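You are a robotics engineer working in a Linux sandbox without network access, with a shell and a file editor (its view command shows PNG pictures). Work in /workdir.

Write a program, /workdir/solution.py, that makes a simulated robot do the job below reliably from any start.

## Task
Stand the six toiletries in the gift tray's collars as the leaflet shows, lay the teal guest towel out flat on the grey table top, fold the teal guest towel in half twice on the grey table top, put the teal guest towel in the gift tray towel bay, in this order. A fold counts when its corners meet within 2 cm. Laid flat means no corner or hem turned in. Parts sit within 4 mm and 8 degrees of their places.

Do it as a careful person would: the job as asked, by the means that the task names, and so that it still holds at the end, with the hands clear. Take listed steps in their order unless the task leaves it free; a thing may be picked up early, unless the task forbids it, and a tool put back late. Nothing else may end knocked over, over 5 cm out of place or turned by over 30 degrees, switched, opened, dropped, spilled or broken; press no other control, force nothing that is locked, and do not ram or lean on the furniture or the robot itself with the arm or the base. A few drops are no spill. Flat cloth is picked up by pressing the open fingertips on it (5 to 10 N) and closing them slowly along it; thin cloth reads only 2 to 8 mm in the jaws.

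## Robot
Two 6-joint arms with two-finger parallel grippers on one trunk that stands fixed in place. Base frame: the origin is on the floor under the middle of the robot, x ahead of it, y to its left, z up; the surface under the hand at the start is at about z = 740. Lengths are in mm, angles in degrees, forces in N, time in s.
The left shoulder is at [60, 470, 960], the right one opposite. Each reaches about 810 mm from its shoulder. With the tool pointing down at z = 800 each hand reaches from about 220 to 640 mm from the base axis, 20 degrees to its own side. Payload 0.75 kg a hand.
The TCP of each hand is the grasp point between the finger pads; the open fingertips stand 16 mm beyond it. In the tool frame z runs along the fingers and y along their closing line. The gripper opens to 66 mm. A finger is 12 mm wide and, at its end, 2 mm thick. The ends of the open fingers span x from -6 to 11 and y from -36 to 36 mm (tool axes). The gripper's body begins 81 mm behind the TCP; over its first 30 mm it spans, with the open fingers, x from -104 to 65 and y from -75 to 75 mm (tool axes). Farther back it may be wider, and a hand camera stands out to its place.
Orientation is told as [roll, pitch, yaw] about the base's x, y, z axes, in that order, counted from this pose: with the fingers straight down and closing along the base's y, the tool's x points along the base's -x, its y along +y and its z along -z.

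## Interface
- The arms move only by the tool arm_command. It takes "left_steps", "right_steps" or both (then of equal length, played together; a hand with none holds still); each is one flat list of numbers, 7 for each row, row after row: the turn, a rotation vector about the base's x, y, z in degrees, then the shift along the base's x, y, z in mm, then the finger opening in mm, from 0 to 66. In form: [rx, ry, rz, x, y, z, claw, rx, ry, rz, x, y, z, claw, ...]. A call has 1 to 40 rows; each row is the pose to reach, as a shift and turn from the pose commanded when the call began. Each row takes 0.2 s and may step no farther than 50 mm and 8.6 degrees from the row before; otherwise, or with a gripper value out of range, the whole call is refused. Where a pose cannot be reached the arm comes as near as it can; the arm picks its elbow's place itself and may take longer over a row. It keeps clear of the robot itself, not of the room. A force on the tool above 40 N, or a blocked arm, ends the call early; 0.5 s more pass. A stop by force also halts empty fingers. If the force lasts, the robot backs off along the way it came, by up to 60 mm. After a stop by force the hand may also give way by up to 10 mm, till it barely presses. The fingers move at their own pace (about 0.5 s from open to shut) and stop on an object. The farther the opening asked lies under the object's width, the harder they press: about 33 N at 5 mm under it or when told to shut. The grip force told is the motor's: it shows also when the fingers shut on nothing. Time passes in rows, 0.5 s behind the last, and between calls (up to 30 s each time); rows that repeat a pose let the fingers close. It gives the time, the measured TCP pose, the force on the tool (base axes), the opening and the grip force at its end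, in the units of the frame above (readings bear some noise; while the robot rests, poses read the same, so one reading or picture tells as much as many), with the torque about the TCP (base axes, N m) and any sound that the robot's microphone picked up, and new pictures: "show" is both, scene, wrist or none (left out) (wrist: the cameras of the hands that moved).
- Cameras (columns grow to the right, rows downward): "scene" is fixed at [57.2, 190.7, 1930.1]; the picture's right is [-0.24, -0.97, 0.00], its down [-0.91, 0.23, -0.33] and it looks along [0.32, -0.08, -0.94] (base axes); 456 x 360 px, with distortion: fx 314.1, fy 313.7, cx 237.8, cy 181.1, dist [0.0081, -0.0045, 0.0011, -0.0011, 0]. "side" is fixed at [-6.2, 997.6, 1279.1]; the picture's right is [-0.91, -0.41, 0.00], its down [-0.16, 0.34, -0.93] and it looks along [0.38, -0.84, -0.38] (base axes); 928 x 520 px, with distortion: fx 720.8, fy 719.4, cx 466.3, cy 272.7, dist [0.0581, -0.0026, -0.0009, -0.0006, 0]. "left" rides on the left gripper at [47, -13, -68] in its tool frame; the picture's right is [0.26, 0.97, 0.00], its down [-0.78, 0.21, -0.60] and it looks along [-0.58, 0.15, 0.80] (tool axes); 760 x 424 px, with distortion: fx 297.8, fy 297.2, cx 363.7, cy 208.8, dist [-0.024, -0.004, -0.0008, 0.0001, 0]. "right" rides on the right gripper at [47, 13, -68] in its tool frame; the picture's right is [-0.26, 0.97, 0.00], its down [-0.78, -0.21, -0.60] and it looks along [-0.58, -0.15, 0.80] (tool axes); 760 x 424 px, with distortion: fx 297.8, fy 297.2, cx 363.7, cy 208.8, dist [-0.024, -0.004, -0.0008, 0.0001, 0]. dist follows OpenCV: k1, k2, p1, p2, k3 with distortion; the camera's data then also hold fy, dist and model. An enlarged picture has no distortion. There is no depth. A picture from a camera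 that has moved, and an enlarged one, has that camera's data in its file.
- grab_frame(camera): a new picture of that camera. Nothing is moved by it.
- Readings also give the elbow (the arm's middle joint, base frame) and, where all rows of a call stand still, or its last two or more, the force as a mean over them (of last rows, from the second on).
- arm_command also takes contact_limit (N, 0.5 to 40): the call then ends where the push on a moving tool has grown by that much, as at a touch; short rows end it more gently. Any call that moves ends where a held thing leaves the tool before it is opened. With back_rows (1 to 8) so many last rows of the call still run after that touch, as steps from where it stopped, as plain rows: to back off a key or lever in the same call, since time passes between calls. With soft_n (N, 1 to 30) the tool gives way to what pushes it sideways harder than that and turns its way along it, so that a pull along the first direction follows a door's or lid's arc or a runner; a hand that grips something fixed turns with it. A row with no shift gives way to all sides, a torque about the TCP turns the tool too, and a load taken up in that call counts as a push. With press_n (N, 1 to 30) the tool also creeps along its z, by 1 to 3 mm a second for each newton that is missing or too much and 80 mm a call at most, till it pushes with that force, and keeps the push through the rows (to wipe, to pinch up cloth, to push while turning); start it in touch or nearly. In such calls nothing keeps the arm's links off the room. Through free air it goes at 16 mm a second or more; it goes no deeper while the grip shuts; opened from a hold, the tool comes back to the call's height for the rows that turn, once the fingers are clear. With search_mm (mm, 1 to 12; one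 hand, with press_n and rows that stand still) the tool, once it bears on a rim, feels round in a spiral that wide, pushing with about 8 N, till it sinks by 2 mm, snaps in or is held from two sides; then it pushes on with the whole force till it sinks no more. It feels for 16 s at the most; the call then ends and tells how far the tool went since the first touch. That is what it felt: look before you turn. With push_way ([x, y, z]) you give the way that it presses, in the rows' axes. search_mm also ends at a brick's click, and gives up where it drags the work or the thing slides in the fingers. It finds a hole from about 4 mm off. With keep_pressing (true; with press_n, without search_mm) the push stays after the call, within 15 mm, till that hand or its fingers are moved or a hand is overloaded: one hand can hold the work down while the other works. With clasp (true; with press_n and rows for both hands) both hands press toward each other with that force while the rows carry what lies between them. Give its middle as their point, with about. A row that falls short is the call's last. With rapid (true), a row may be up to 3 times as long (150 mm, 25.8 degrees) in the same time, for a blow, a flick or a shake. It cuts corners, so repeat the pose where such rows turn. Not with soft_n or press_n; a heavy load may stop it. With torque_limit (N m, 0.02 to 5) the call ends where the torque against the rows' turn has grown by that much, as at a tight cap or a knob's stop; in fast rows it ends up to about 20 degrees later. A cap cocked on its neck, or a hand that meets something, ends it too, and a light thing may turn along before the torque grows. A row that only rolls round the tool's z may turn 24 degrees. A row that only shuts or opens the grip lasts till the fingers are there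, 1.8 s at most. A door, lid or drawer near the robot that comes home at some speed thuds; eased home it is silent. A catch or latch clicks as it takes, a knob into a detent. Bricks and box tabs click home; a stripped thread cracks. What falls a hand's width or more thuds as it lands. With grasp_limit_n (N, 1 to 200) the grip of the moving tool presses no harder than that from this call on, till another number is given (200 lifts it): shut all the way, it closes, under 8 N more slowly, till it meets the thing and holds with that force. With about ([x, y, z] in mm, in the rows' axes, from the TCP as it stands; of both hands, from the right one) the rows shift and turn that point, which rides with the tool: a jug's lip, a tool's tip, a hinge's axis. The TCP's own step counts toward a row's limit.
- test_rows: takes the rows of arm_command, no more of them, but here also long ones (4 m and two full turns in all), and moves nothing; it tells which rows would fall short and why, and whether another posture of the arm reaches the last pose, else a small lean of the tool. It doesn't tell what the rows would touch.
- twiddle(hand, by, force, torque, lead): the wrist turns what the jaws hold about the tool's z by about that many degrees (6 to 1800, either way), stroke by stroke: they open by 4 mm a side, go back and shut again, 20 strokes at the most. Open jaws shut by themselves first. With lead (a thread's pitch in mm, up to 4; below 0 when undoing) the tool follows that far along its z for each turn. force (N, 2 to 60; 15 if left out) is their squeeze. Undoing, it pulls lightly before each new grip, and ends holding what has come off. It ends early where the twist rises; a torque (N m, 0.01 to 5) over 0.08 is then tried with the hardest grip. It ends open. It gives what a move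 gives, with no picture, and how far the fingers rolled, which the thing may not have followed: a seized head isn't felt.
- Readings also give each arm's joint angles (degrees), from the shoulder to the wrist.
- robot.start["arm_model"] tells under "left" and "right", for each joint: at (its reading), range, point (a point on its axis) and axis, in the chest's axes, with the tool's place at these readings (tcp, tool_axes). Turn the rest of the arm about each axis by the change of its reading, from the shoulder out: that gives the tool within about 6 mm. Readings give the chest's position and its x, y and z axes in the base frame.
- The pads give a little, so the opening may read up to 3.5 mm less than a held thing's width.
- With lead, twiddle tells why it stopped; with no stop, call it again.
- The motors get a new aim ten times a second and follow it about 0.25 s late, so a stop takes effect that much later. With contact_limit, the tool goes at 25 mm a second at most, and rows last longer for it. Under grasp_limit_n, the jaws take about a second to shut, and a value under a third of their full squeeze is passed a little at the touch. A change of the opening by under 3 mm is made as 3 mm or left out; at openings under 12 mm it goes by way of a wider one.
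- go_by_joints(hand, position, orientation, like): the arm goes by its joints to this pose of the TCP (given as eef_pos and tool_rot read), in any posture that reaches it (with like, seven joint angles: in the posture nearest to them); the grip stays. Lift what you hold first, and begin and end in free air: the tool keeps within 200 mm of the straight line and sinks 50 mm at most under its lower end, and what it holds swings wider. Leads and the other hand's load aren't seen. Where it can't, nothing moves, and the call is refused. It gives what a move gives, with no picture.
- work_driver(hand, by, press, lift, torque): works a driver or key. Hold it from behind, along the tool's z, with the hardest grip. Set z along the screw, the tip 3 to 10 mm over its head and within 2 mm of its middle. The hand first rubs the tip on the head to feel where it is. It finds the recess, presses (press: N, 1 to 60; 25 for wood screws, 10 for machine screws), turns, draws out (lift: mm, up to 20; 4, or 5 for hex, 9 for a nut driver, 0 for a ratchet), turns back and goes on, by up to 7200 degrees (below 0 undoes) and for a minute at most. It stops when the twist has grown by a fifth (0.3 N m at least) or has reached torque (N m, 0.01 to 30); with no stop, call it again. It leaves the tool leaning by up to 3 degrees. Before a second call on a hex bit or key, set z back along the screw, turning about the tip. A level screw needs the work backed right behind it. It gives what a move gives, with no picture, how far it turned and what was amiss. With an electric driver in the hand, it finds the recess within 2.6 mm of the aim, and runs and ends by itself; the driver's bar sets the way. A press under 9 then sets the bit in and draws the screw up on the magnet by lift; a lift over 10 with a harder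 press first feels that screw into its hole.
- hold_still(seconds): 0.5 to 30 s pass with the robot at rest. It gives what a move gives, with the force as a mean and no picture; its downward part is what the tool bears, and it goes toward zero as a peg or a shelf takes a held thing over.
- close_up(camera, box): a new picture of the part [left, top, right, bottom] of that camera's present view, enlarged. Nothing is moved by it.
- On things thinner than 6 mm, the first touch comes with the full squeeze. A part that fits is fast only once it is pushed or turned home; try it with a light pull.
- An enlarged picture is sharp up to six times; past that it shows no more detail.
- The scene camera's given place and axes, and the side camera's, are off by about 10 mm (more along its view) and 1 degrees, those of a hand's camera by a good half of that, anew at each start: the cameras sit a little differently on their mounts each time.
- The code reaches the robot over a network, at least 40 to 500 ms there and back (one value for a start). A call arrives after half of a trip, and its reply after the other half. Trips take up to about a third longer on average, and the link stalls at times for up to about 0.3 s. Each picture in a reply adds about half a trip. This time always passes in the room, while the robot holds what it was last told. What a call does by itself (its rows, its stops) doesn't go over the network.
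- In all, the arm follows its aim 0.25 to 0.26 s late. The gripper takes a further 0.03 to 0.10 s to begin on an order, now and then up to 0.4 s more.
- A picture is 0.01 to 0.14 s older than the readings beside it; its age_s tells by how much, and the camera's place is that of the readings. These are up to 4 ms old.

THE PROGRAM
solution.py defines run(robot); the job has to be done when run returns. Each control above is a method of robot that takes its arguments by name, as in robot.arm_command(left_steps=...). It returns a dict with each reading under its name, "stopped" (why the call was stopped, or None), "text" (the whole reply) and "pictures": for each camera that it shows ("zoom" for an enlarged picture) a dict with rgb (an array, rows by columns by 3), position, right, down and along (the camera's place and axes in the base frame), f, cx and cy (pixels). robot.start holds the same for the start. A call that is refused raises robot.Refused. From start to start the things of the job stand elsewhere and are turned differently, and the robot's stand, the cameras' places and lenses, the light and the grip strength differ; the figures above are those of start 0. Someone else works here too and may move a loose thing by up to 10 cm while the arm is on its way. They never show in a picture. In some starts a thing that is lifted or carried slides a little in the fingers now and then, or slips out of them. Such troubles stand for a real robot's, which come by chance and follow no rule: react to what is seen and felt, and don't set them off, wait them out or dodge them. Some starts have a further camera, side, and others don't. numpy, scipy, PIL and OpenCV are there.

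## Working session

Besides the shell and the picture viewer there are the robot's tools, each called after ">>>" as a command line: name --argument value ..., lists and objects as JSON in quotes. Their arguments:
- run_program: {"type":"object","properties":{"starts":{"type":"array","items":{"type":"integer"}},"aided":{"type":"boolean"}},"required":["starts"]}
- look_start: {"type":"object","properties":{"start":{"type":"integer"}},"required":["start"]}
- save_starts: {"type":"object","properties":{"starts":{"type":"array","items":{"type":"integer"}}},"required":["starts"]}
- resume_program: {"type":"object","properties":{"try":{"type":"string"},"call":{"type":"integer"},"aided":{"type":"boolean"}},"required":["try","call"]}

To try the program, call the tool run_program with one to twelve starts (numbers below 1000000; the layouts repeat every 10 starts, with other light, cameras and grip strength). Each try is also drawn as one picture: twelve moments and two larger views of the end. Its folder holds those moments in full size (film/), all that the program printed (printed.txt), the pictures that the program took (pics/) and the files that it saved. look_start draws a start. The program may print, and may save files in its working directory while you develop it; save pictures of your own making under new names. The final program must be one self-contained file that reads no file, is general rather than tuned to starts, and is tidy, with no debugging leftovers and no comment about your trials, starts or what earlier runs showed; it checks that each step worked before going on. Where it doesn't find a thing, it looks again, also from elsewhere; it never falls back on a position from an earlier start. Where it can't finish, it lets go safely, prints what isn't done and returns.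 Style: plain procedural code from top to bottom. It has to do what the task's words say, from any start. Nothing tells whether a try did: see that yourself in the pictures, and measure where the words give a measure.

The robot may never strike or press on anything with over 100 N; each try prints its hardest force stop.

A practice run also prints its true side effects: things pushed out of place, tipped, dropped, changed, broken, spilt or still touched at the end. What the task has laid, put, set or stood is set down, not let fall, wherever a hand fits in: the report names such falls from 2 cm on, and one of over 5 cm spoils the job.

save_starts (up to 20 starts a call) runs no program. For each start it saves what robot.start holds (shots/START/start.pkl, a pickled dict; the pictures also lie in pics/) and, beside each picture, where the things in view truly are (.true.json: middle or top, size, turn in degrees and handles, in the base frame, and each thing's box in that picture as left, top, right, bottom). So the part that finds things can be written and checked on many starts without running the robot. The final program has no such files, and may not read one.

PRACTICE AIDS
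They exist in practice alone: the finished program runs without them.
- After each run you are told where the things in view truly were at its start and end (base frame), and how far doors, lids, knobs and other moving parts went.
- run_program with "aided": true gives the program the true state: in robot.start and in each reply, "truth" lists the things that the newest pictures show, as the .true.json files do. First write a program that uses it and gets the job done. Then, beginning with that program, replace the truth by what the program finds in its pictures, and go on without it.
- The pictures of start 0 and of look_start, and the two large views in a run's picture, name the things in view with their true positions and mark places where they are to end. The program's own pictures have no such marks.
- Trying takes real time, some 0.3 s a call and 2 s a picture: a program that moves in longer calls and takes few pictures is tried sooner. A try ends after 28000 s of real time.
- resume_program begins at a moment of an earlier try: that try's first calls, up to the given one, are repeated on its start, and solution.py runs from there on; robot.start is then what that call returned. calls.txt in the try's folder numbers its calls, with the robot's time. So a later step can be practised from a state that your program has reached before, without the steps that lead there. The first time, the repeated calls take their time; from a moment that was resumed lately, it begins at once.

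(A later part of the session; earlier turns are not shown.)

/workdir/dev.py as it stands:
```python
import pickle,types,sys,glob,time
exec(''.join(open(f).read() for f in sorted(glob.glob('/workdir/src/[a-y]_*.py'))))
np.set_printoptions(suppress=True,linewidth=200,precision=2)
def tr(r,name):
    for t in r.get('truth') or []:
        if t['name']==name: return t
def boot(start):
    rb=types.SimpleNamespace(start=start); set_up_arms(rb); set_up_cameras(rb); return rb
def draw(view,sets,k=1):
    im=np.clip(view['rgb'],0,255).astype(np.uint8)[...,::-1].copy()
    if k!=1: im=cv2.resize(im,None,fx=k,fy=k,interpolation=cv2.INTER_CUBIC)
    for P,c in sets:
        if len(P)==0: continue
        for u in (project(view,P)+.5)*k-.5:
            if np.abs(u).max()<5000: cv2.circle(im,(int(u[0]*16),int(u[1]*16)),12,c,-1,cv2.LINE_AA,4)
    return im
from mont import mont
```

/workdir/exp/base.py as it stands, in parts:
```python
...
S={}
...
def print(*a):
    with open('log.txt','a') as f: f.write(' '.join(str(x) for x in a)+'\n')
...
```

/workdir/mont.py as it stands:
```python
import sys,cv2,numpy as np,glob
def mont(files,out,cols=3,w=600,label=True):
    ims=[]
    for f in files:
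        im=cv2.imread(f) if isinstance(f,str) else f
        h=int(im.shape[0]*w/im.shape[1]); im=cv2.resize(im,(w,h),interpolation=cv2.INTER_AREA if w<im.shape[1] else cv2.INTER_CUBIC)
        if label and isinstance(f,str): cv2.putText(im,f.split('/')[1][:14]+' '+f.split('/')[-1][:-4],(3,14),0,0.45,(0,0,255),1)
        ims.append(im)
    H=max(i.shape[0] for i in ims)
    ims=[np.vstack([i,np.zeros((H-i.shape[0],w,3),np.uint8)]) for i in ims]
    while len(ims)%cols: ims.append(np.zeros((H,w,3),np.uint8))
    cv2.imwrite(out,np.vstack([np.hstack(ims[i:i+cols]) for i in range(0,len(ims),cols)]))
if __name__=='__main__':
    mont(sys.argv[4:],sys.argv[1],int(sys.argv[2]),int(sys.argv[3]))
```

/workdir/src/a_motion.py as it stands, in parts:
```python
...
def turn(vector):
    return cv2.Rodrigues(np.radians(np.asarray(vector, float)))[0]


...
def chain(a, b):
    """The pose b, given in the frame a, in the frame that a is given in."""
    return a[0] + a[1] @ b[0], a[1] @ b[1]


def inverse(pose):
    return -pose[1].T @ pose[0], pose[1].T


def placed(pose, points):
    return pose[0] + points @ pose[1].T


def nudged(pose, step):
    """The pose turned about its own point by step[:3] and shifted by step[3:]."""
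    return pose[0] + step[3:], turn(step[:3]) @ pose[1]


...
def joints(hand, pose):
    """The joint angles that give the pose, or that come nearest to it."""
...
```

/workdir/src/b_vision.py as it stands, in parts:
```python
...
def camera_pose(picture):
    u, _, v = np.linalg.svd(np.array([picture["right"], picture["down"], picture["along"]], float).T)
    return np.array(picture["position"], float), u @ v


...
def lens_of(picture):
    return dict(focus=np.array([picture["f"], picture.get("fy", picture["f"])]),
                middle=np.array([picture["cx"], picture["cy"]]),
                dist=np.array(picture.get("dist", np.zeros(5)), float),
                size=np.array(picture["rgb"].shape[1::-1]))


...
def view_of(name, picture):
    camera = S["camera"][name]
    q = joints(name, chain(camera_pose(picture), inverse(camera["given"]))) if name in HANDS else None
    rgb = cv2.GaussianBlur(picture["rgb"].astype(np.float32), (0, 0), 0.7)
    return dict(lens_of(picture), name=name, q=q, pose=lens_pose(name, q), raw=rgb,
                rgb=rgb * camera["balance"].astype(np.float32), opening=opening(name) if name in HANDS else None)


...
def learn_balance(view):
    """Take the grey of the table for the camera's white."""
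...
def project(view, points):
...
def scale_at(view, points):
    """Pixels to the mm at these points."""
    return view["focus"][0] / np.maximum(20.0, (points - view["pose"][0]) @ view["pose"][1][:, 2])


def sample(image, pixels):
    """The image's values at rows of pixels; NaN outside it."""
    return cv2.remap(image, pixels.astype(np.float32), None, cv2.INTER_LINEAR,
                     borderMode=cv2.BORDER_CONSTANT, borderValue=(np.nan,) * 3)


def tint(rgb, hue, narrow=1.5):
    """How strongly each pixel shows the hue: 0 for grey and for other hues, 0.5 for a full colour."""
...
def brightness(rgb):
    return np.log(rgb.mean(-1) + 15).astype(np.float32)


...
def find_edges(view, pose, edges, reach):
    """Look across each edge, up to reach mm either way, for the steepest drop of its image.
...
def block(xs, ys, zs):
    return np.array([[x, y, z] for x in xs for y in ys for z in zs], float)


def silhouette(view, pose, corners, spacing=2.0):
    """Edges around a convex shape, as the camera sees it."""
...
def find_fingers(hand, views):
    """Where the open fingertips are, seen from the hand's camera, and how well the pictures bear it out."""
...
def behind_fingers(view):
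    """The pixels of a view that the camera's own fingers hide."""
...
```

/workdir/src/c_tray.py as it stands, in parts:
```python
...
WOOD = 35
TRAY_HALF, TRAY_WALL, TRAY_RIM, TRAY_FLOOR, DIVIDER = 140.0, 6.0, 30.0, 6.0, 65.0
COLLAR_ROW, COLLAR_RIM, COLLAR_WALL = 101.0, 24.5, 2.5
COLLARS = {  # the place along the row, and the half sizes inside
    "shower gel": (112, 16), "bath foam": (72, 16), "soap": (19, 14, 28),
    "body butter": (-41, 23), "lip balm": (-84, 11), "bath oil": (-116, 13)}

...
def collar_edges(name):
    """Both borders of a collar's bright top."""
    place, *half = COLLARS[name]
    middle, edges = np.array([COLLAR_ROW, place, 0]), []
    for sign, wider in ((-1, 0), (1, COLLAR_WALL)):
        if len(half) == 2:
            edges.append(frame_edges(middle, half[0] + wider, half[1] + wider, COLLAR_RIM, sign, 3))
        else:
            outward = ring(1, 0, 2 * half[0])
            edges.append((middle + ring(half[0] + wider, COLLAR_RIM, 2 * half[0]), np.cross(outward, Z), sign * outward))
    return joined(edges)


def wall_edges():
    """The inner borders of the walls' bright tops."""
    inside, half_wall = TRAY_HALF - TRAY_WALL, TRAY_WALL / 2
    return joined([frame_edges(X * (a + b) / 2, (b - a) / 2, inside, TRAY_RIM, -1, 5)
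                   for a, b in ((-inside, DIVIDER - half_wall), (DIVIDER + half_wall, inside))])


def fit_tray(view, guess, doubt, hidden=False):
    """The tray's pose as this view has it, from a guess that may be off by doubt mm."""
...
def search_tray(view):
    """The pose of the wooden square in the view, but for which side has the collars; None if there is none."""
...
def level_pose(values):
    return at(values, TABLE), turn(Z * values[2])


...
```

View /workdir/v/a.png

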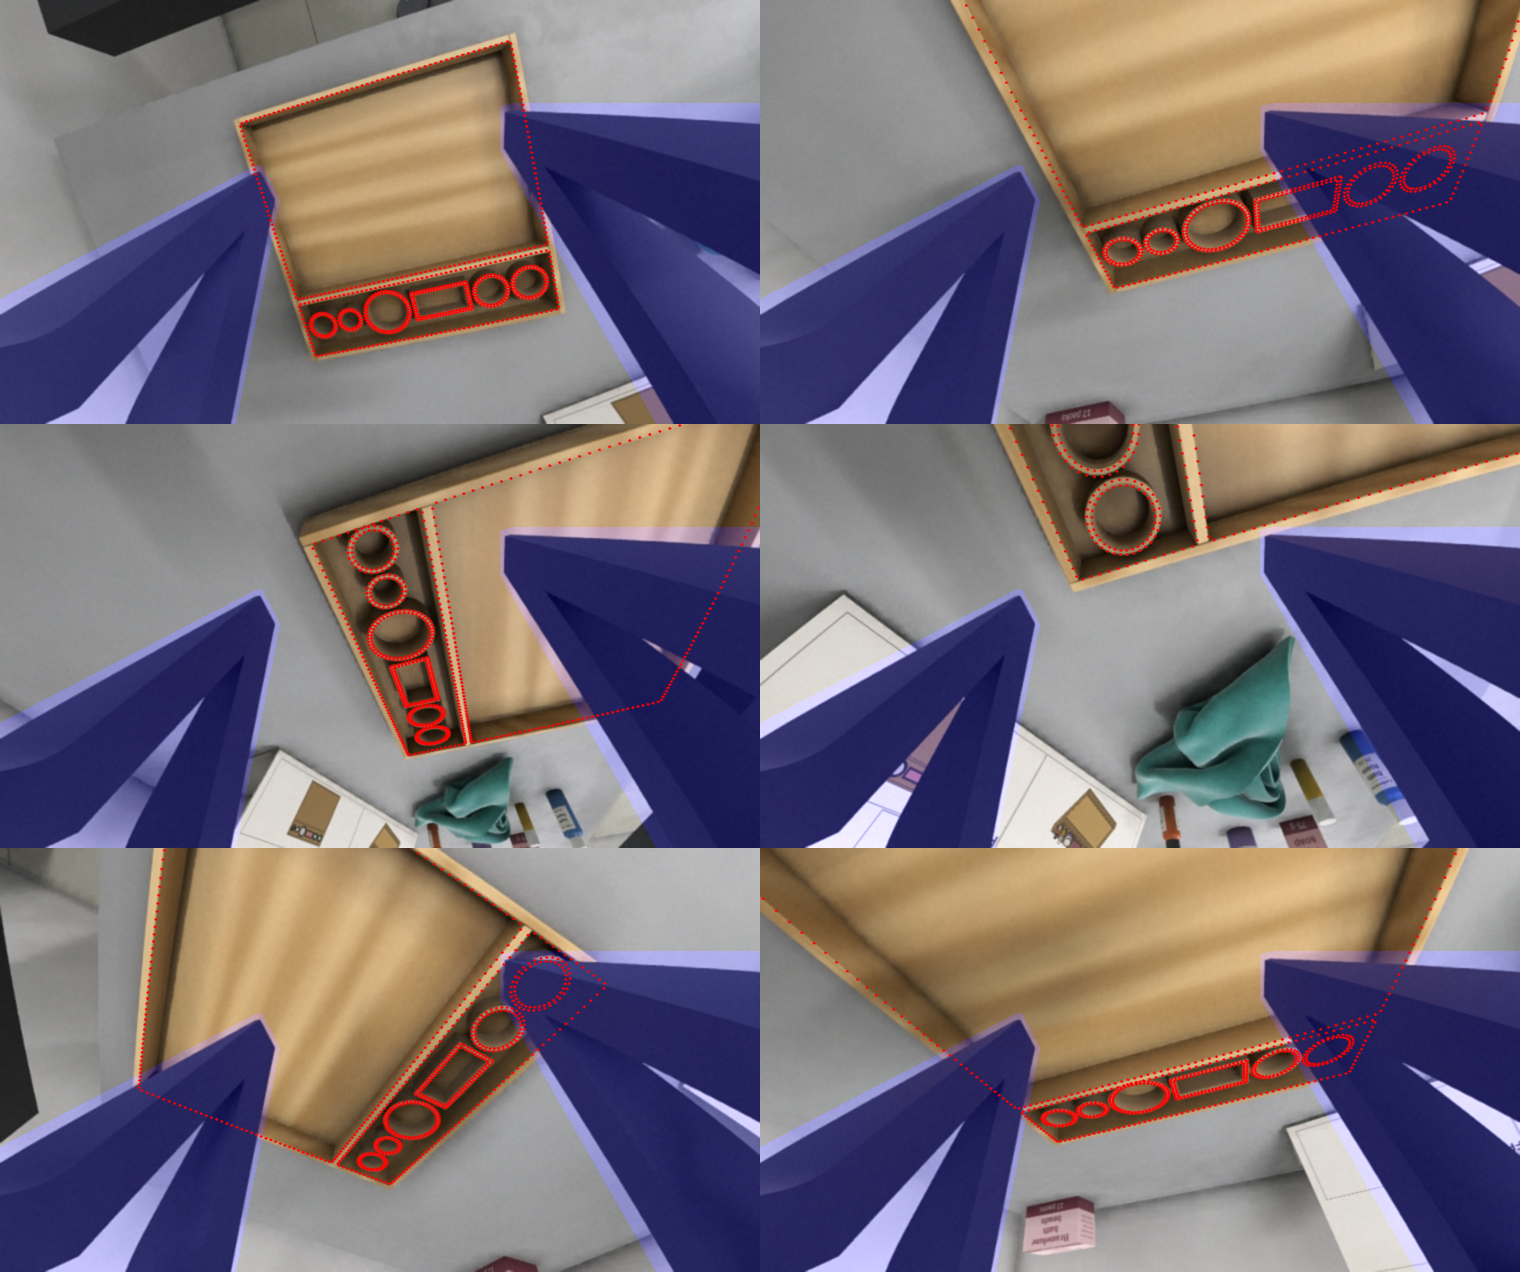

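```bash
cd /workdir && cat > t9.py <<'EOF'
exec(open('dev.py').read())
from scipy.sparse import lil_matrix
D=[]
for st in (0,4,7):
    L=pickle.load(open(f'runs/004_start{st}/log.pkl','rb')); s=L[0][1]; boot(s)
    T=np.array(tr(s,'gift tray')['centre']); S['tray']=level_pose([T[0],T[1],0])
    for h in HANDS:
        v=view_of(h,s['pictures'][h]); learn_balance(v); S['camera'][h]['fingers']=find_fingers(h,[v])[0]
    for i,(tag,r) in enumerate(L):
        if tag!='tray': continue
        v=view_of('right',r['pictures']['right'])
        pose,share,firm=fit_tray(v,S['tray'],45)
        blind = np.where(behind_fingers(v), np.nan, 0).astype(np.float32)
        wood, light = tint(v["rgb"], WOOD, 0.8) + blind, brightness(v["rgb"]) + blind
        G=[]
        box = block((-TRAY_HALF, TRAY_HALF), (-TRAY_HALF, TRAY_HALF), (0, TRAY_RIM))
        for k,e in enumerate([(wood,.025,*silhouette(v,pose,box,4)),(light,.08,*wall_edges())]+[(light,.08,*collar_edges(n)) for n in COLLARS]):
            P,Tg,N,_=find_edges(v,pose,[e],1.5)
            idx=[np.abs(e[2]-p).sum(1).argmin() for p in P]
            G.append((np.full(len(P),k),P,Tg,N,e[4][idx].reshape(-1,3)))
        v={k:v[k] for k in v if k not in('rgb','raw')}
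        D.append((v,pose,*[np.concatenate(g) for g in zip(*G)]))
# params: outer grow, foot grow, rim dz, wall inner grow, divider dx (2 sides), collar dz, row dx, 6 place, inner grow, outer grow
def geo(g,K,P,O):
    P=P.copy(); Oh=O*[1,1,0]
    m=K==0; ax=np.abs(P[m,:2]).argmax(1); d=np.zeros((m.sum(),3)); d[np.arange(m.sum()),ax]=np.sign(P[m][np.arange(m.sum()),ax])
    P[m]+=d*(g[1]*(1-P[m,2:]/30))
    m=K<=1; P[m,2]+=g[2]*P[m,2]/30*0
    m=K==1; dv=m&(np.abs(P[:,0]-65)<3.1)&(np.abs(O[:,0])>.9); P[m&~dv]+=Oh[m&~dv]*g[3]; P[dv]+=Oh[dv]*g[4]; P[dv,0]+=g[5]; P[dv,2]+=g[0]
    m=K>=2; P[m,2]+=g[6]; P[m,0]+=g[7]; P[m,1]+=g[8:14][K[m]-2]
    c=np.array([[101,COLLARS[n][0],0] for n in COLLARS])[np.maximum(K-2,0)]; out=((P-c)*Oh).sum(1)>0
    P[m&out]+=Oh[m&out]*g[14]; P[m&~out]+=Oh[m&~out]*g[15]
    return P
def res(y):
    return np.concatenate([((project(v,placed(nudged(pose,y[16+6*i:22+6*i]),geo(y[:16],K,P,O)))-Tg)*N).sum(1) for i,(v,pose,K,P,Tg,N,O) in enumerate(D)]+[y[:16]*.01])
n=sum(len(d[2]) for d in D); sp=lil_matrix((n+16,16+6*len(D)),dtype=int); sp[:,:16]=1; a=0
for i,d in enumerate(D): sp[a:a+len(d[2]),16+6*i:22+6*i]=1; a+=len(d[2])
y0=np.zeros(16+6*len(D)); print(np.median(np.abs(res(y0))))
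r=least_squares(res,y0,jac_sparsity=sp,loss='soft_l1',f_scale=.2,max_nfev=20,x_scale='jac')
print(dict(zip('divz foot - wall divgrow divx colz row p1 p2 p3 p4 p5 p6 outer inner'.split(),r.x[:16].round(2))),np.median(np.abs(r.fun)))
print(np.abs(r.x[16:].reshape(-1,6)).max(0))
EOF
time python3 t9.py
```

```text
0.38708072303210306
{'divz': np.float64(0.52), 'foot': np.float64(-0.65), '-': np.float64(0.0), 'wall': np.float64(0.23), 'divgrow': np.float64(0.14), 'divx': np.float64(1.39), 'colz': np.float64(0.14), 'row': np.float64(0.43), 'p1': np.float64(-0.16), 'p2': np.float64(-0.09), 'p3': np.float64(0.07), 'p4': np.float64(0.21), 'p5': np.float64(0.36), 'p6': np.float64(0.47), 'outer': np.float64(0.48), 'inner': np.float64(0.59)} 0.18244387236753087
[1.68 1.44 0.62 2.69 2.67 8.26]
real	0m13.008s
user	0m14.331s
sys	0m0.378s
```

```bash
cd /workdir && python3 - <<'EOF'
s=open('src/c_tray.py').read()
s=s.replace("140.0, 6.0, 30.0, 6.0, 65.0","140.0, 6.0, 30.0, 6.0, 66.5").replace("101.0, 24.5, 2.5","101.5, 24.5, 3.5")
s=s.replace('''    "shower gel": (112, 16), "bath foam": (72, 16), "soap": (19, 14, 28),
    "body butter": (-41, 23), "lip balm": (-84, 11), "bath oil": (-116, 13)}''','''    "shower gel": (112, 15.5), "bath foam": (72, 15.5), "soap": (19, 13.5, 27.5),
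    "body butter": (-41, 22.5), "lip balm": (-83.5, 10.5), "bath oil": (-115.5, 12.5)}''').replace("2 * half[0]","int(2 * half[0])")
open('src/c_tray.py','w').write(s)
EOF
sed -i 's/P\[:,0\]-65)/P[:,0]-DIVIDER)/; s/\[101,COLLARS/[COLLAR_ROW,COLLARS/; s/r.x\[:16\].round(2)/r.x[:16].round(2).tolist()/' t9.py; python3 t9.py; python3 t8.py | grep '^\['
```

```text
0.17855443437040916
{'divz': 0.26, 'foot': -0.64, '-': 0.0, 'wall': 0.24, 'divgrow': 0.13, 'divx': 0.24, 'colz': 0.01, 'row': 0.07, 'p1': -0.18, 'p2': -0.08, 'p3': 0.07, 'p4': 0.19, 'p5': -0.11, 'p6': 0.02, 'outer': 0.01, 'inner': 0.18} 0.1709614716527802
[0.76 0.49 0.22 0.76 2.95 2.68]
[0.77 0.44 0.8  1.05 0.9  1.42 1.04 2.02 3.51 4.79 6.49 4.14 3.93 3.88 1.47 2.46 1.29 0.98] 0.853778600692749 [ -5.18  -4.78 -15.  ] -0.5116160331166008 [ 0.01 -0.12 -0.03 -1.22  2.23  0.99] [-0.26 -0.23  0.09  3.07 -0.02  3.14] [ 0.76 -1.5   0.66]
[ 2.14  1.52  1.14  2.03  1.09  1.56  1.29  2.81  6.39  5.94  6.54 10.41 14.74  2.31  1.68  4.26  0.81  0.67] 0.6693236827850342 [  3.66   8.19 -15.  ] 0.7642136310717261 [-0.02 -0.08  0.02  3.59 -0.95 -1.02] [-0.35  0.19 -0.06  7.42 -1.63 -8.8 ] [ 1.09 -0.52 -0.25]
[0.69 0.46 1.05 1.58 0.34 1.98 1.19 5.28 6.8  9.   1.59 1.85 1.27 5.28 0.76 2.02 1.5  0.9 ] 0.7598471641540527 [ -2.1    7.48 -15.  ] 0.8098470222125971 [ 0.01 -0.13 -0.16  2.57  0.52  0.75] [-0.25  0.06  0.1  -7.28 -7.04 10.4 ] [2.38 1.08 0.48]
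```

```bash
cd /workdir && cat > t10.py <<'EOF'
exec(open('dev.py').read())
for st in (0,4,7):
    L=pickle.load(open(f'runs/004_start{st}/log.pkl','rb')); s=L[0][1]; boot(s)
    T=np.array(tr(s,'gift tray')['centre']); S['tray']=level_pose([T[0],T[1],0])
    for h in HANDS:
        v=view_of(h,s['pictures'][h]); learn_balance(v); S['camera'][h]['fingers']=find_fingers(h,[v])[0]
    sg=[]
    for i,(tag,r) in enumerate(L):
        if tag!='tray': continue
        v=view_of('right',r['pictures']['right'])
        pose,share,firm=fit_tray(v,S['tray'],45); sg.append((v,pose,firm))
    T0=S['tray']
    cams=[chain(T0,chain(inverse(p),v['pose'])) for v,p,f in sg]
    def dq(y):
        m=nudged(S['camera']['right']['given'],y[:6]); base=(y[6:9],turn([0,0,y[9]]))
        return np.array([joints('right',chain(chain(base,c),inverse(m)))-v['q'] for c,(v,p,f) in zip(cams,sg)])
    r=least_squares(lambda y:np.r_[dq(y)[:,:3].ravel()/.1,y[:3]/.5,y[3:6]/6,y[6:9]/1,y[9]/.1,(dq(y)-dq(y).mean(0))[:,3:].ravel()/.5],np.zeros(10),loss='soft_l1')
    print(st,r.x)
    for d,(v,p,f) in zip(dq(r.x),sg): print(v['q'].round().astype(int),d,np.sqrt(np.diag(np.linalg.inv(f))).max().round(2))
EOF
python3 t10.py
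```

```text
0 [-0.34 -0.19  0.    4.6   0.27  3.6  -4.71 -2.98 -1.01 -0.18]
[ 23 -28  33   0  85  23] [-0.15 -0.2   0.27 -1.29  1.91  0.56] 0.07
[ 19 -19  42   0  66  19] [-0.03 -0.02 -0.   -1.32  2.06  0.75] 0.05
[10 10  7  4 99 10] [ 0.13  0.12 -0.05 -1.43  1.93  0.85] 0.05
[11 10 27  0 54 11] [-0.11 -0.05  0.05 -1.29  2.02  0.52] 0.09
[26 14 23  0 53 27] [-0.02 -0.12  0.09 -1.22  2.14  0.62] 0.09
[-3  9 28  1 53 -4] [ 0.09  0.02  0.12 -1.48  1.68  0.93] 0.12
[ 8 30  1  3 78  7] [ 0.06 -0.12  0.07 -1.4   1.97  0.75] 0.1
[ -7  11  21   0  58 -52] [ 0.2  -0.08  0.12 -1.44  1.87  1.27] 0.07
[ -13   29    0    1   61 -103] [-0.03 -0.18  0.08 -1.17  2.03  0.8 ] 0.06
[  0  30   3   0  57 -90] [ 1.04 -0.04 -0.02 -1.34  2.17  1.92] 0.12
[ 15  32   1  -1  58 -74] [-0.32 -0.04 -0.24  0.1   2.39 -0.4 ] 0.28
[ 23  35  -5   0  60 -67] [ 0.71  0.08 -0.34 -1.11  2.25  1.55] 0.74
[  9  32   2   0  57 -81] [ 0.97  0.02 -0.22 -1.42  2.31  1.99] 0.2
[ -6  30   3   1  57 -96] [-0.02 -0.18  0.09 -1.26  2.04  0.82] 0.07
[27 18 12  0 64 72] [-0.    0.24 -0.28 -1.36  2.4   0.75] 0.05
[ 27  30  -6  -2  66 118] [-0.07  0.21 -0.47 -1.12  2.68  0.57] 0.08
[12 10 26  2 55 11] [-0.13 -0.07  0.1  -1.24  1.94  0.44] 0.09
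[17 -1 48 -9 28 25] [-0.31  0.15 -0.08 -1.06  2.01  0.28] 0.12
4 [-0.5   0.17  0.03  8.63 -3.32 -9.09 -7.22 -2.59  0.12  1.46]
[ 22 -28  33   1  85  22] [ 0.06 -0.25  0.37  3.24 -1.22 -1.75] 0.1
[ 19 -18  42   0  66  19] [-0.54 -0.24  0.13  3.53 -0.99 -2.44] 0.06
[10 11  6  4 99 10] [ 0.23  0.02  0.12  3.14 -1.17 -1.71] 0.07
[11 10 27  0 54 11] [-0.32 -0.08  0.07  3.69 -0.92 -2.44] 0.1
[26 13 24  0 53 27] [ 0.04 -0.23  0.05  3.45 -0.76 -1.8 ] 0.09
[-3  9 28  1 53 -3] [ 0.18  0.13  0.04  3.28 -1.39 -1.6 ] 0.12
[ 8 31  1  3 78  7] [ 0.22  0.05 -0.06  3.23 -0.87 -1.63] 0.1
[ -7  11  21   1  59 -52] [ 0.23 -0.32  0.56  3.32 -1.71 -1.34] 0.1
[ -13   29    0    1   61 -104] [-0.37 -0.81  1.34  4.07 -2.35 -2.38] 0.07
[  1  30   2   0  57 -90] [ 0.81 -0.15 -0.02  3.5  -0.66 -0.78] 0.19
[ 15  32   1   0  58 -75] [-0.12 -0.03 -0.49  3.57  0.36 -1.63] 0.3
[ 23  35  -6   0  60 -68] [-0.58  0.78 -1.92  4.42  2.01 -2.36] 0.78
[  9  32   1   0  57 -81] [ 3.04  1.42 -2.96  0.14  2.65  4.32] 0.32
[ -6  30   3   1  57 -96] [-0.12 -0.15 -0.02  3.49 -0.68 -1.74] 0.11
[27 18 12  0 63 73] [-0.37  0.14 -0.21  3.72 -0.61 -2.33] 0.04
[ 27  30  -6  -2  66 118] [-0.7  -0.11 -0.21  4.38 -0.46 -2.86] 0.09
[12 11 26  2 55 11] [-0.17 -0.06 -0.01  3.55 -0.91 -2.  ] 0.1
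[16 -1 48 -9 28 23] [-0.02  0.13 -0.26  3.51 -0.78 -1.69] 0.11
7 [-0.38 -0.09  0.02 -6.07 -7.14 10.73 -6.32  3.89 -0.98  0.45]
[ 30 -14  24   0  79  30] [ 0.34  0.05 -0.1   2.45  0.4   1.58] 0.07
[26 -5 31  0 63 26] [ 0.19  0.18 -0.24  2.53  0.52  1.41] 0.05
[ 16  22  -8   6 102  16] [-0.04 -0.02  0.14  2.57  0.2   1.02] 0.05
[18 20 14  1 57 17] [-0.16 -0.07  0.05  2.66  0.32  0.75] 0.09
[30 24  8 -1 58 31] [-0.    0.05 -0.23  2.55  0.6   1.15] 0.08
[ 5 17 18  0 55  5] [-0.06 -0.06  0.33  2.5  -0.18  0.97] 0.15
[ 13  41 -16   4  85  12] [-0.1   0.01 -0.01  2.57  0.41  0.86] 0.1
[  2  19  11   1  61 -43] [ 0.23 -0.36  0.61  2.37 -0.35  1.57] 0.26
[ -6  36 -12   2  66 -96] [-0.02  0.46 -0.94  2.42  1.51  1.33] 0.16
[  8  39 -11   0  62 -83] [ 0.09  0.04 -2.01  1.2   3.76  2.47] 0.31
[ 19  43 -18   0  66 -70] [ 0.21 -0.43  0.51  2.26 -0.16  1.72] 0.44
[ 26  48 -26  -1  69 -64] [-0.57 -0.34  0.36  3.57  0.02  0.12] 0.89
[ 14  41 -14   0  64 -76] [ 0.08  0.01 -0.29  2.35  0.76  1.58] 0.4
[  2  38 -10   1  62 -88] [-0.43  0.12 -0.16  3.26  0.63  0.42] 0.18
[30 29 -4 -1 69 75] [-0.1  -0.   -0.04  2.73  0.52  0.99] 0.06
[ 30  42 -26  -2  74 120] [-0.21 -0.17  0.06  2.93  0.57  0.88] 0.05
[18 21 12  1 59 18] [-0.19 -0.02  0.07  2.66  0.29  0.72] 0.09
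[ 24  10  36 -12  30  33] [ 0.06  0.13 -0.17  2.37  0.46  1.34] 0.12
```

```bash
cd /workdir && cat > t11.py <<'EOF'
exec(open('dev.py').read())
import json
ims=[]
for i in range(20):
    s=pickle.load(open(f'shots/{i}/start.pkl','rb')); boot(s)
    th={}
    for f in glob.glob(f'shots/{i}/pics/*.true.json'):
        for t in json.load(open(f))['things']: th[t['name']]=t
    lf=th['gift set leaflet']
    if i<10: print(i,'tray',th['gift tray']['centre'][:2],'leaf',lf['centre'][:2],lf['yaw'],'towel',th['teal guest towel']['centre'][:2],[ [int(v) for v in th[n]['centre'][:2]] for n in th if any(k in n for k in('bottle','carton','jar','stick','vial'))])
    v=view_of('scene',s['pictures']['scene']); u=project(v,np.array(lf['centre'])); k=int(330*scale_at(v,np.array(lf['centre'])))
    im=cv2.getRectSubPix(s['pictures']['scene']['rgb'][...,::-1].copy(),(2*k,2*k),tuple(map(float,u))); ims.append(im)
mont(ims,'v/a.png',5,320)
EOF
python3 t11.py; ls runs/003_start0/pics runs/002_start1/*
```

```text
0 tray [363.0, -410.0] leaf [665.0, -140.0] -96.0 towel [350.0, -66.0] [[404, 226], [337, 403], [345, 283], [664, 196], [549, 191], [565, 140]]
runs/002_start1/pics:
000_left.json
000_left.png
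000_right.json
000_right.png
000_scene.json
000_scene.png
000_side.json
000_side.png

runs/003_start0/pics:
000_left.json
000_left.png
000_right.json
000_right.png
000_scene.json
000_scene.png
000_side.json
000_side.png
001_zoom.json
001_zoom.png
002_zoom.json
002_zoom.png
003_zoom.json
003_zoom.png
004_zoom.json
004_zoom.png
005_zoom.json
005_zoom.png
006_zoom.json
006_zoom.png
007_zoom.json
007_zoom.png
008_right.json
008_right.png
008_scene.json
008_scene.png
009_zoom.json
009_zoom.pngTraceback (most recent call last):
  File "/workdir/t11.py", line 9, in <module>
    lf=th['gift set leaflet']
       ~~^^^^^^^^^^^^^^^^^^^^
KeyError: 'gift set leaflet'
```

View /workdir/v/a.png

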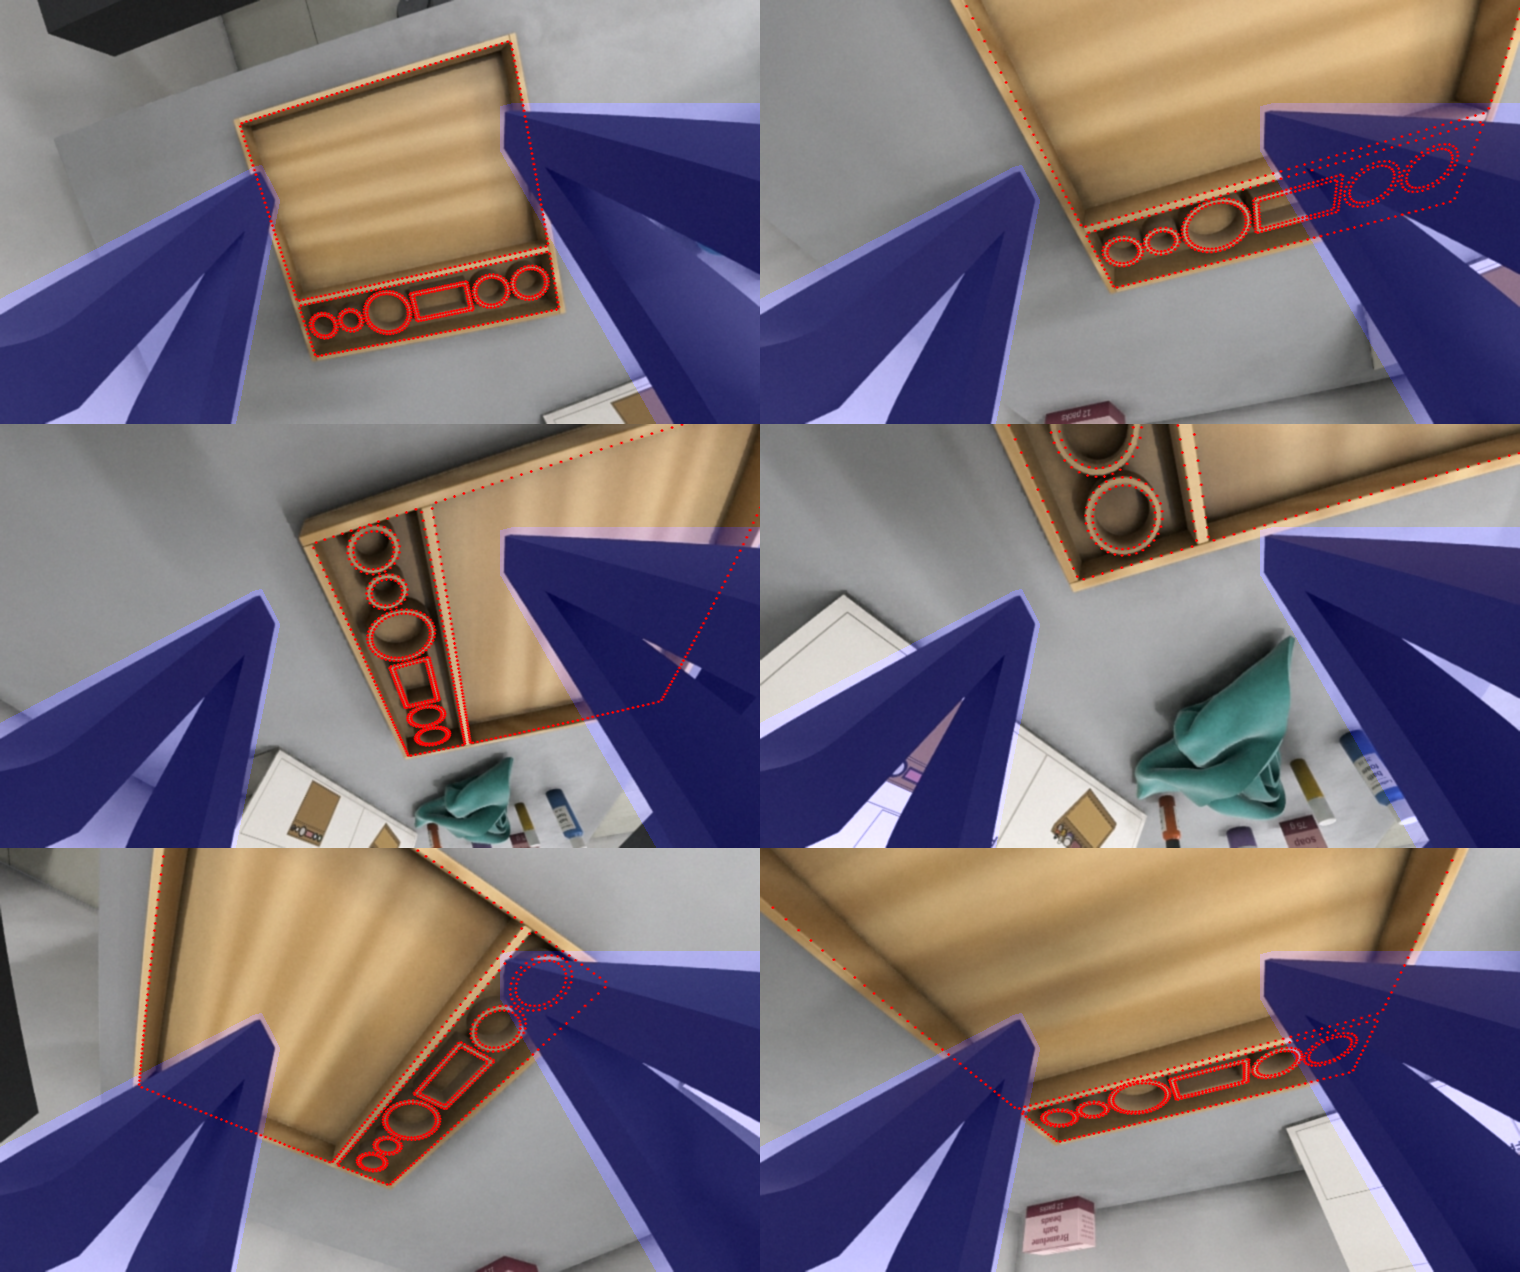

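```bash
cd /workdir && cat > t11.py <<'EOF'
exec(open('dev.py').read())
import json
ims=[]
for i in range(20):
    s=pickle.load(open(f'shots/{i}/start.pkl','rb')); boot(s)
    th={}
    for f in glob.glob(f'shots/{i}/pics/*.true.json')+glob.glob(f'shots/{(i+10)%20}/pics/*.true.json'):
        for t in json.load(open(f))['things']: th[t['name']]=t
    lf=th.get('gift set leaflet',dict(centre=[650,0,870],yaw=None))
    if i<10: print(i,'tray',th['gift tray']['centre'][:2],'leaf',lf['centre'][:2],lf['yaw'],'towel',th['teal guest towel']['centre'][:2],[ [int(v) for v in th[n]['centre'][:2]] for n in sorted(th) if any(k in n for k in('bottle','carton','jar','stick','vial'))],[n for n in th if 'leafl' in n])
    v=view_of('scene',s['pictures']['scene']); u=project(v,np.array([520,0,800.])); k=int(520*scale_at(v,np.array([520,0,800.])))
    im=cv2.getRectSubPix(s['pictures']['scene']['rgb'][...,::-1].copy(),(2*k,2*k),tuple(map(float,u))); ims.append(im)
mont(ims,'v/a.png',5,350)
EOF
python3 t11.py
```

```text
0 tray [363.0, -410.0] leaf [665.0, -139.0] -96.0 towel [350.0, -66.0] [[565, 141], [664, 196], [549, 191], [345, 283], [337, 403], [404, 226]] ['gift set leaflet']
1 tray [413.0, -260.0] leaf [715.0, -3.0] -100.0 towel [494.0, 59.0] [[421, 338], [328, 551], [395, 243], [551, 297], [301, 250], [383, 390]] ['gift set leaflet']
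2 tray [363.0, -410.0] leaf [743.0, -200.0] -93.0 towel [466.0, -22.0] [[316, 249], [587, 319], [432, 26], [388, 276], [376, 422], [459, 267]] ['gift set leaflet']
3 tray [363.0, -310.0] leaf [650, 0] None towel [413.0, 78.0] [[456, 303], [371, 474], [327, 321], [463, 451], [289, 106], [376, 194]] []
4 tray [363.0, -410.0] leaf [630.0, -200.0] -92.0 towel [437.0, -62.0] [[424, 175], [384, 310], [307, 203], [485, 323], [358, 194], [235, 135]] ['gift set leaflet']
5 tray [363.0, -310.0] leaf [632.0, -94.0] -86.0 towel [426.0, 37.0] [[388, 397], [405, 505], [470, 314], [248, 127], [604, 280], [331, 206]] ['gift set leaflet']
6 tray [463.0, -310.0] leaf [650, 0] None towel [467.0, 2.0] [[437, 264], [353, 147], [657, 324], [550, 140], [420, 474], [350, 229]] []
7 tray [413.0, -360.0] leaf [747.0, -27.0] -77.0 towel [491.0, 12.0] [[569, 123], [484, 290], [403, 89], [392, 288], [347, 56], [601, 364]] ['gift set leaflet']
8 tray [363.0, -460.0] leaf [708.0, -93.0] -81.0 towel [362.0, -147.0] [[294, 125], [483, 16], [462, 317], [456, 260], [486, 189], [365, 186]] ['gift set leaflet']
9 tray [413.0, -460.0] leaf [650, 0] None towel [510.0, -163.0] [[488, 65], [418, 56], [387, -16], [560, 125], [418, 210], [323, 174]] []
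```

View /workdir/v/a.png

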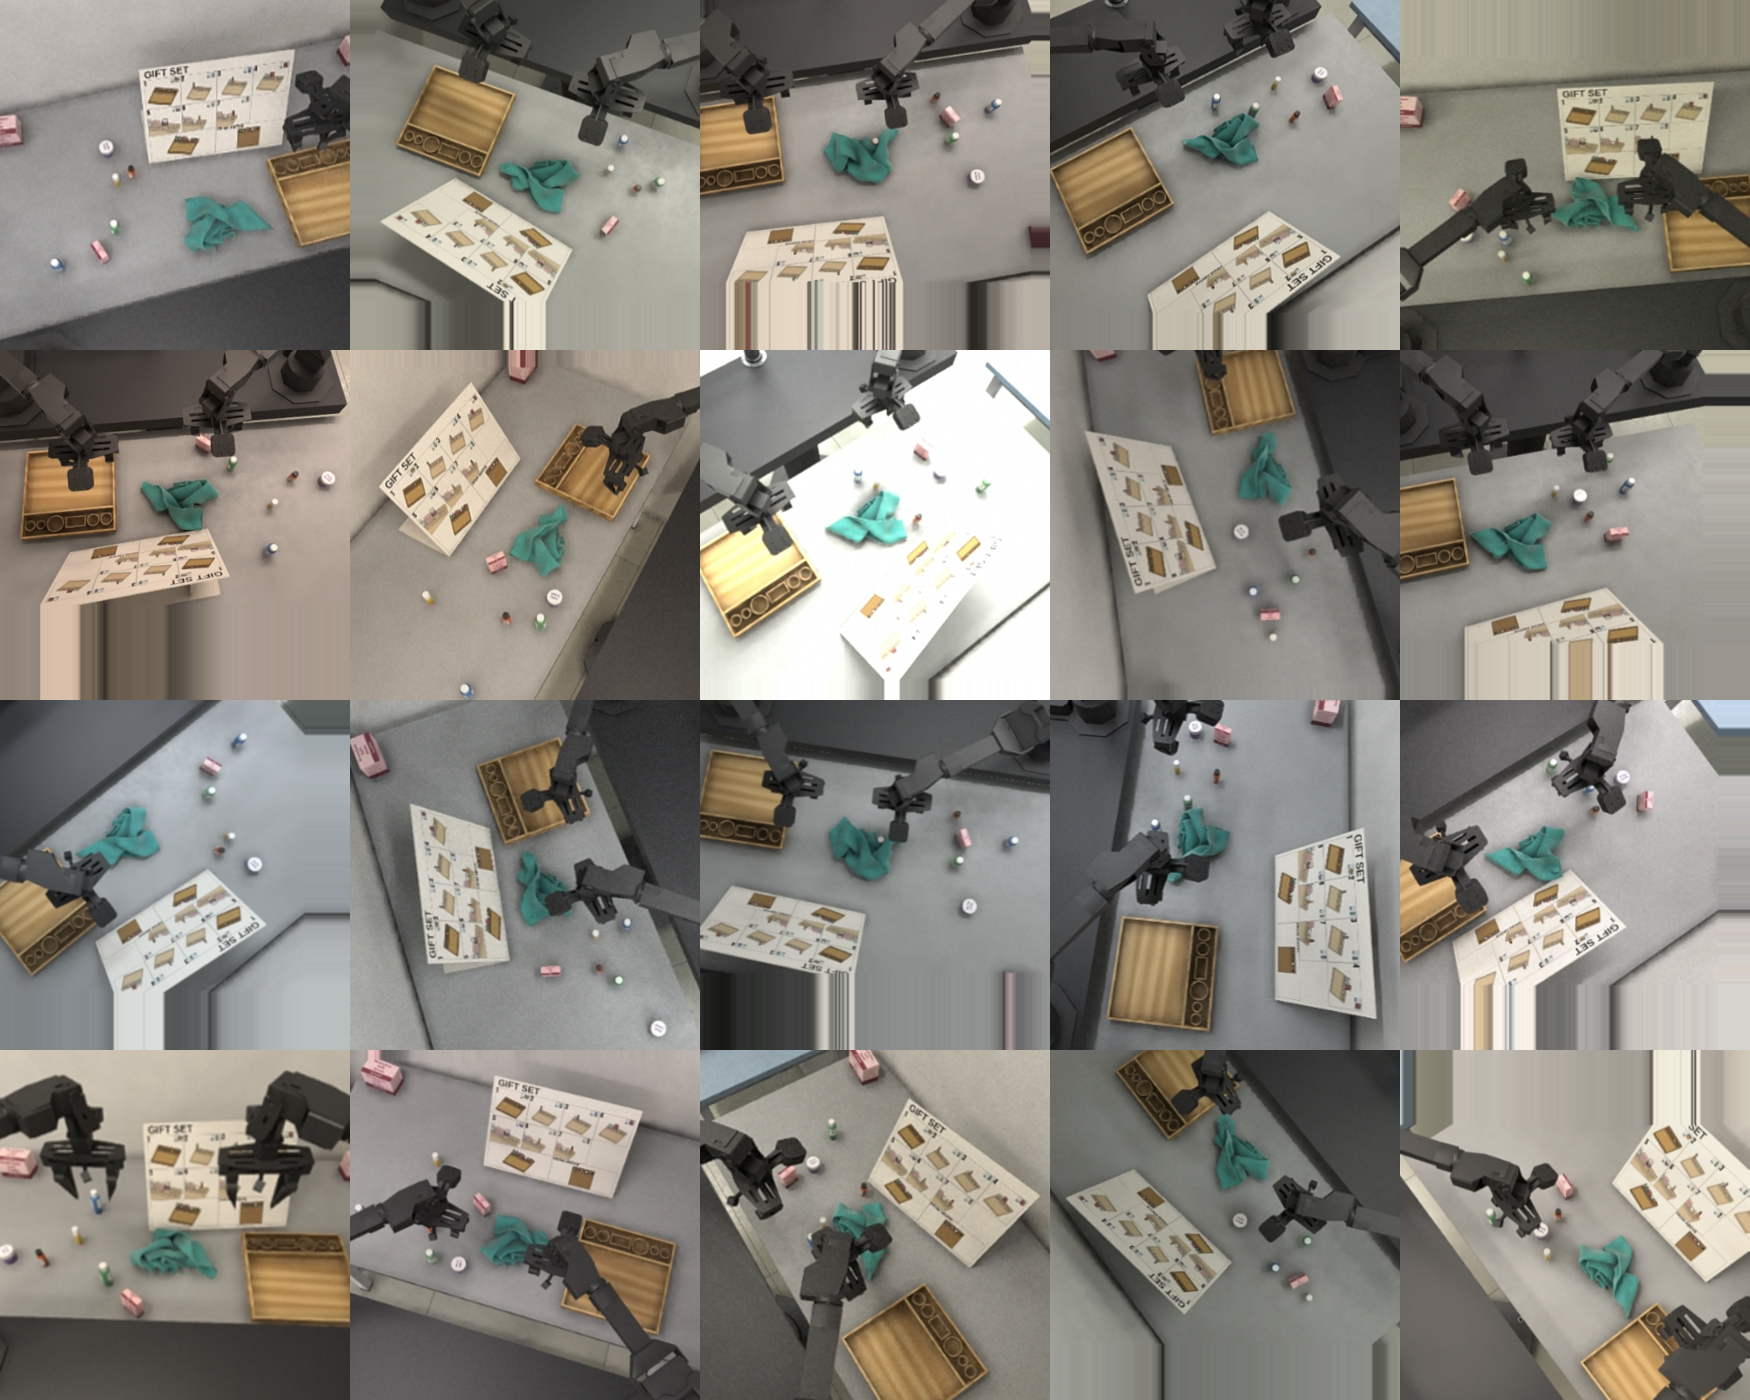

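```bash
cd /workdir && cat > t12.py <<'EOF'
exec(open('dev.py').read())
import json
def pic_of(f):
    j=json.load(open(f[:-4]+'.json')); j['rgb']=cv2.imread(f)[...,::-1]; return j
s=pickle.load(open('shots/0/start.pkl','rb')); boot(s)
S['tray']=level_pose([363,-410,0])
v=view_of('scene',s['pictures']['scene']); learn_balance(v)
p,share,f=fit_tray(v,search_tray(v),20); print(p,share)
fix=chain(S['tray'],inverse(p))
for f in sorted(glob.glob('runs/003_start0/pics/*zoom.png')):
    j=pic_of(f); print(f,j['position'],j['f'],j['cx'],j['cy'])
ims=[]
L=level_pose([665,-139,-6])
for f in sorted(glob.glob('runs/003_start0/pics/*zoom.png'))[:4]:
    j=pic_of(f); v=dict(lens_of(j),pose=camera_pose(j))
    a,b=np.meshgrid(np.arange(250,-250,-.6),np.arange(330,-30,-.6))
    P=np.dstack([-96.5+b*134/297,a,b*265/297])
    ims.append(np.nan_to_num(sample(j['rgb'].astype(np.float32),project(v,placed(L,P)))).astype(np.uint8)[...,::-1])
mont(ims,'v/a.png',2,833)
EOF
python3 t12.py
```

```text
(array([ 370.79, -435.87,  748.71]), array([[ 1.  , -0.01,  0.01],
       [ 0.01,  1.  ,  0.01],
       [-0.01, -0.01,  1.  ]])) 0.7627118644067796
runs/003_start0/pics/001_zoom.png [-6.2, 997.6, 1279.1] 1780.6 663.7 401.2
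runs/003_start0/pics/002_zoom.png [361.4, -249.2, 1111.5] 399.6 167.0 98.3
runs/003_start0/pics/003_zoom.png [57.2, 190.7, 1930.1] 1506.7 -58.7 113.1
runs/003_start0/pics/004_zoom.png [57.2, 190.7, 1930.1] 313.9 237.1 181.3
runs/003_start0/pics/005_zoom.png [361.6, -249.1, 1111.5] 971.1 641.3 421.9
runs/003_start0/pics/006_zoom.png [361.6, -249.1, 1111.5] 1661.4 -47.0 273.8
runs/003_start0/pics/007_zoom.png [-6.2, 997.6, 1279.1] 6214.6 1077.7 282.3
runs/003_start0/pics/009_zoom.png [351.8, -121.5, 1018.7] 400.6 326.3 294.2
```

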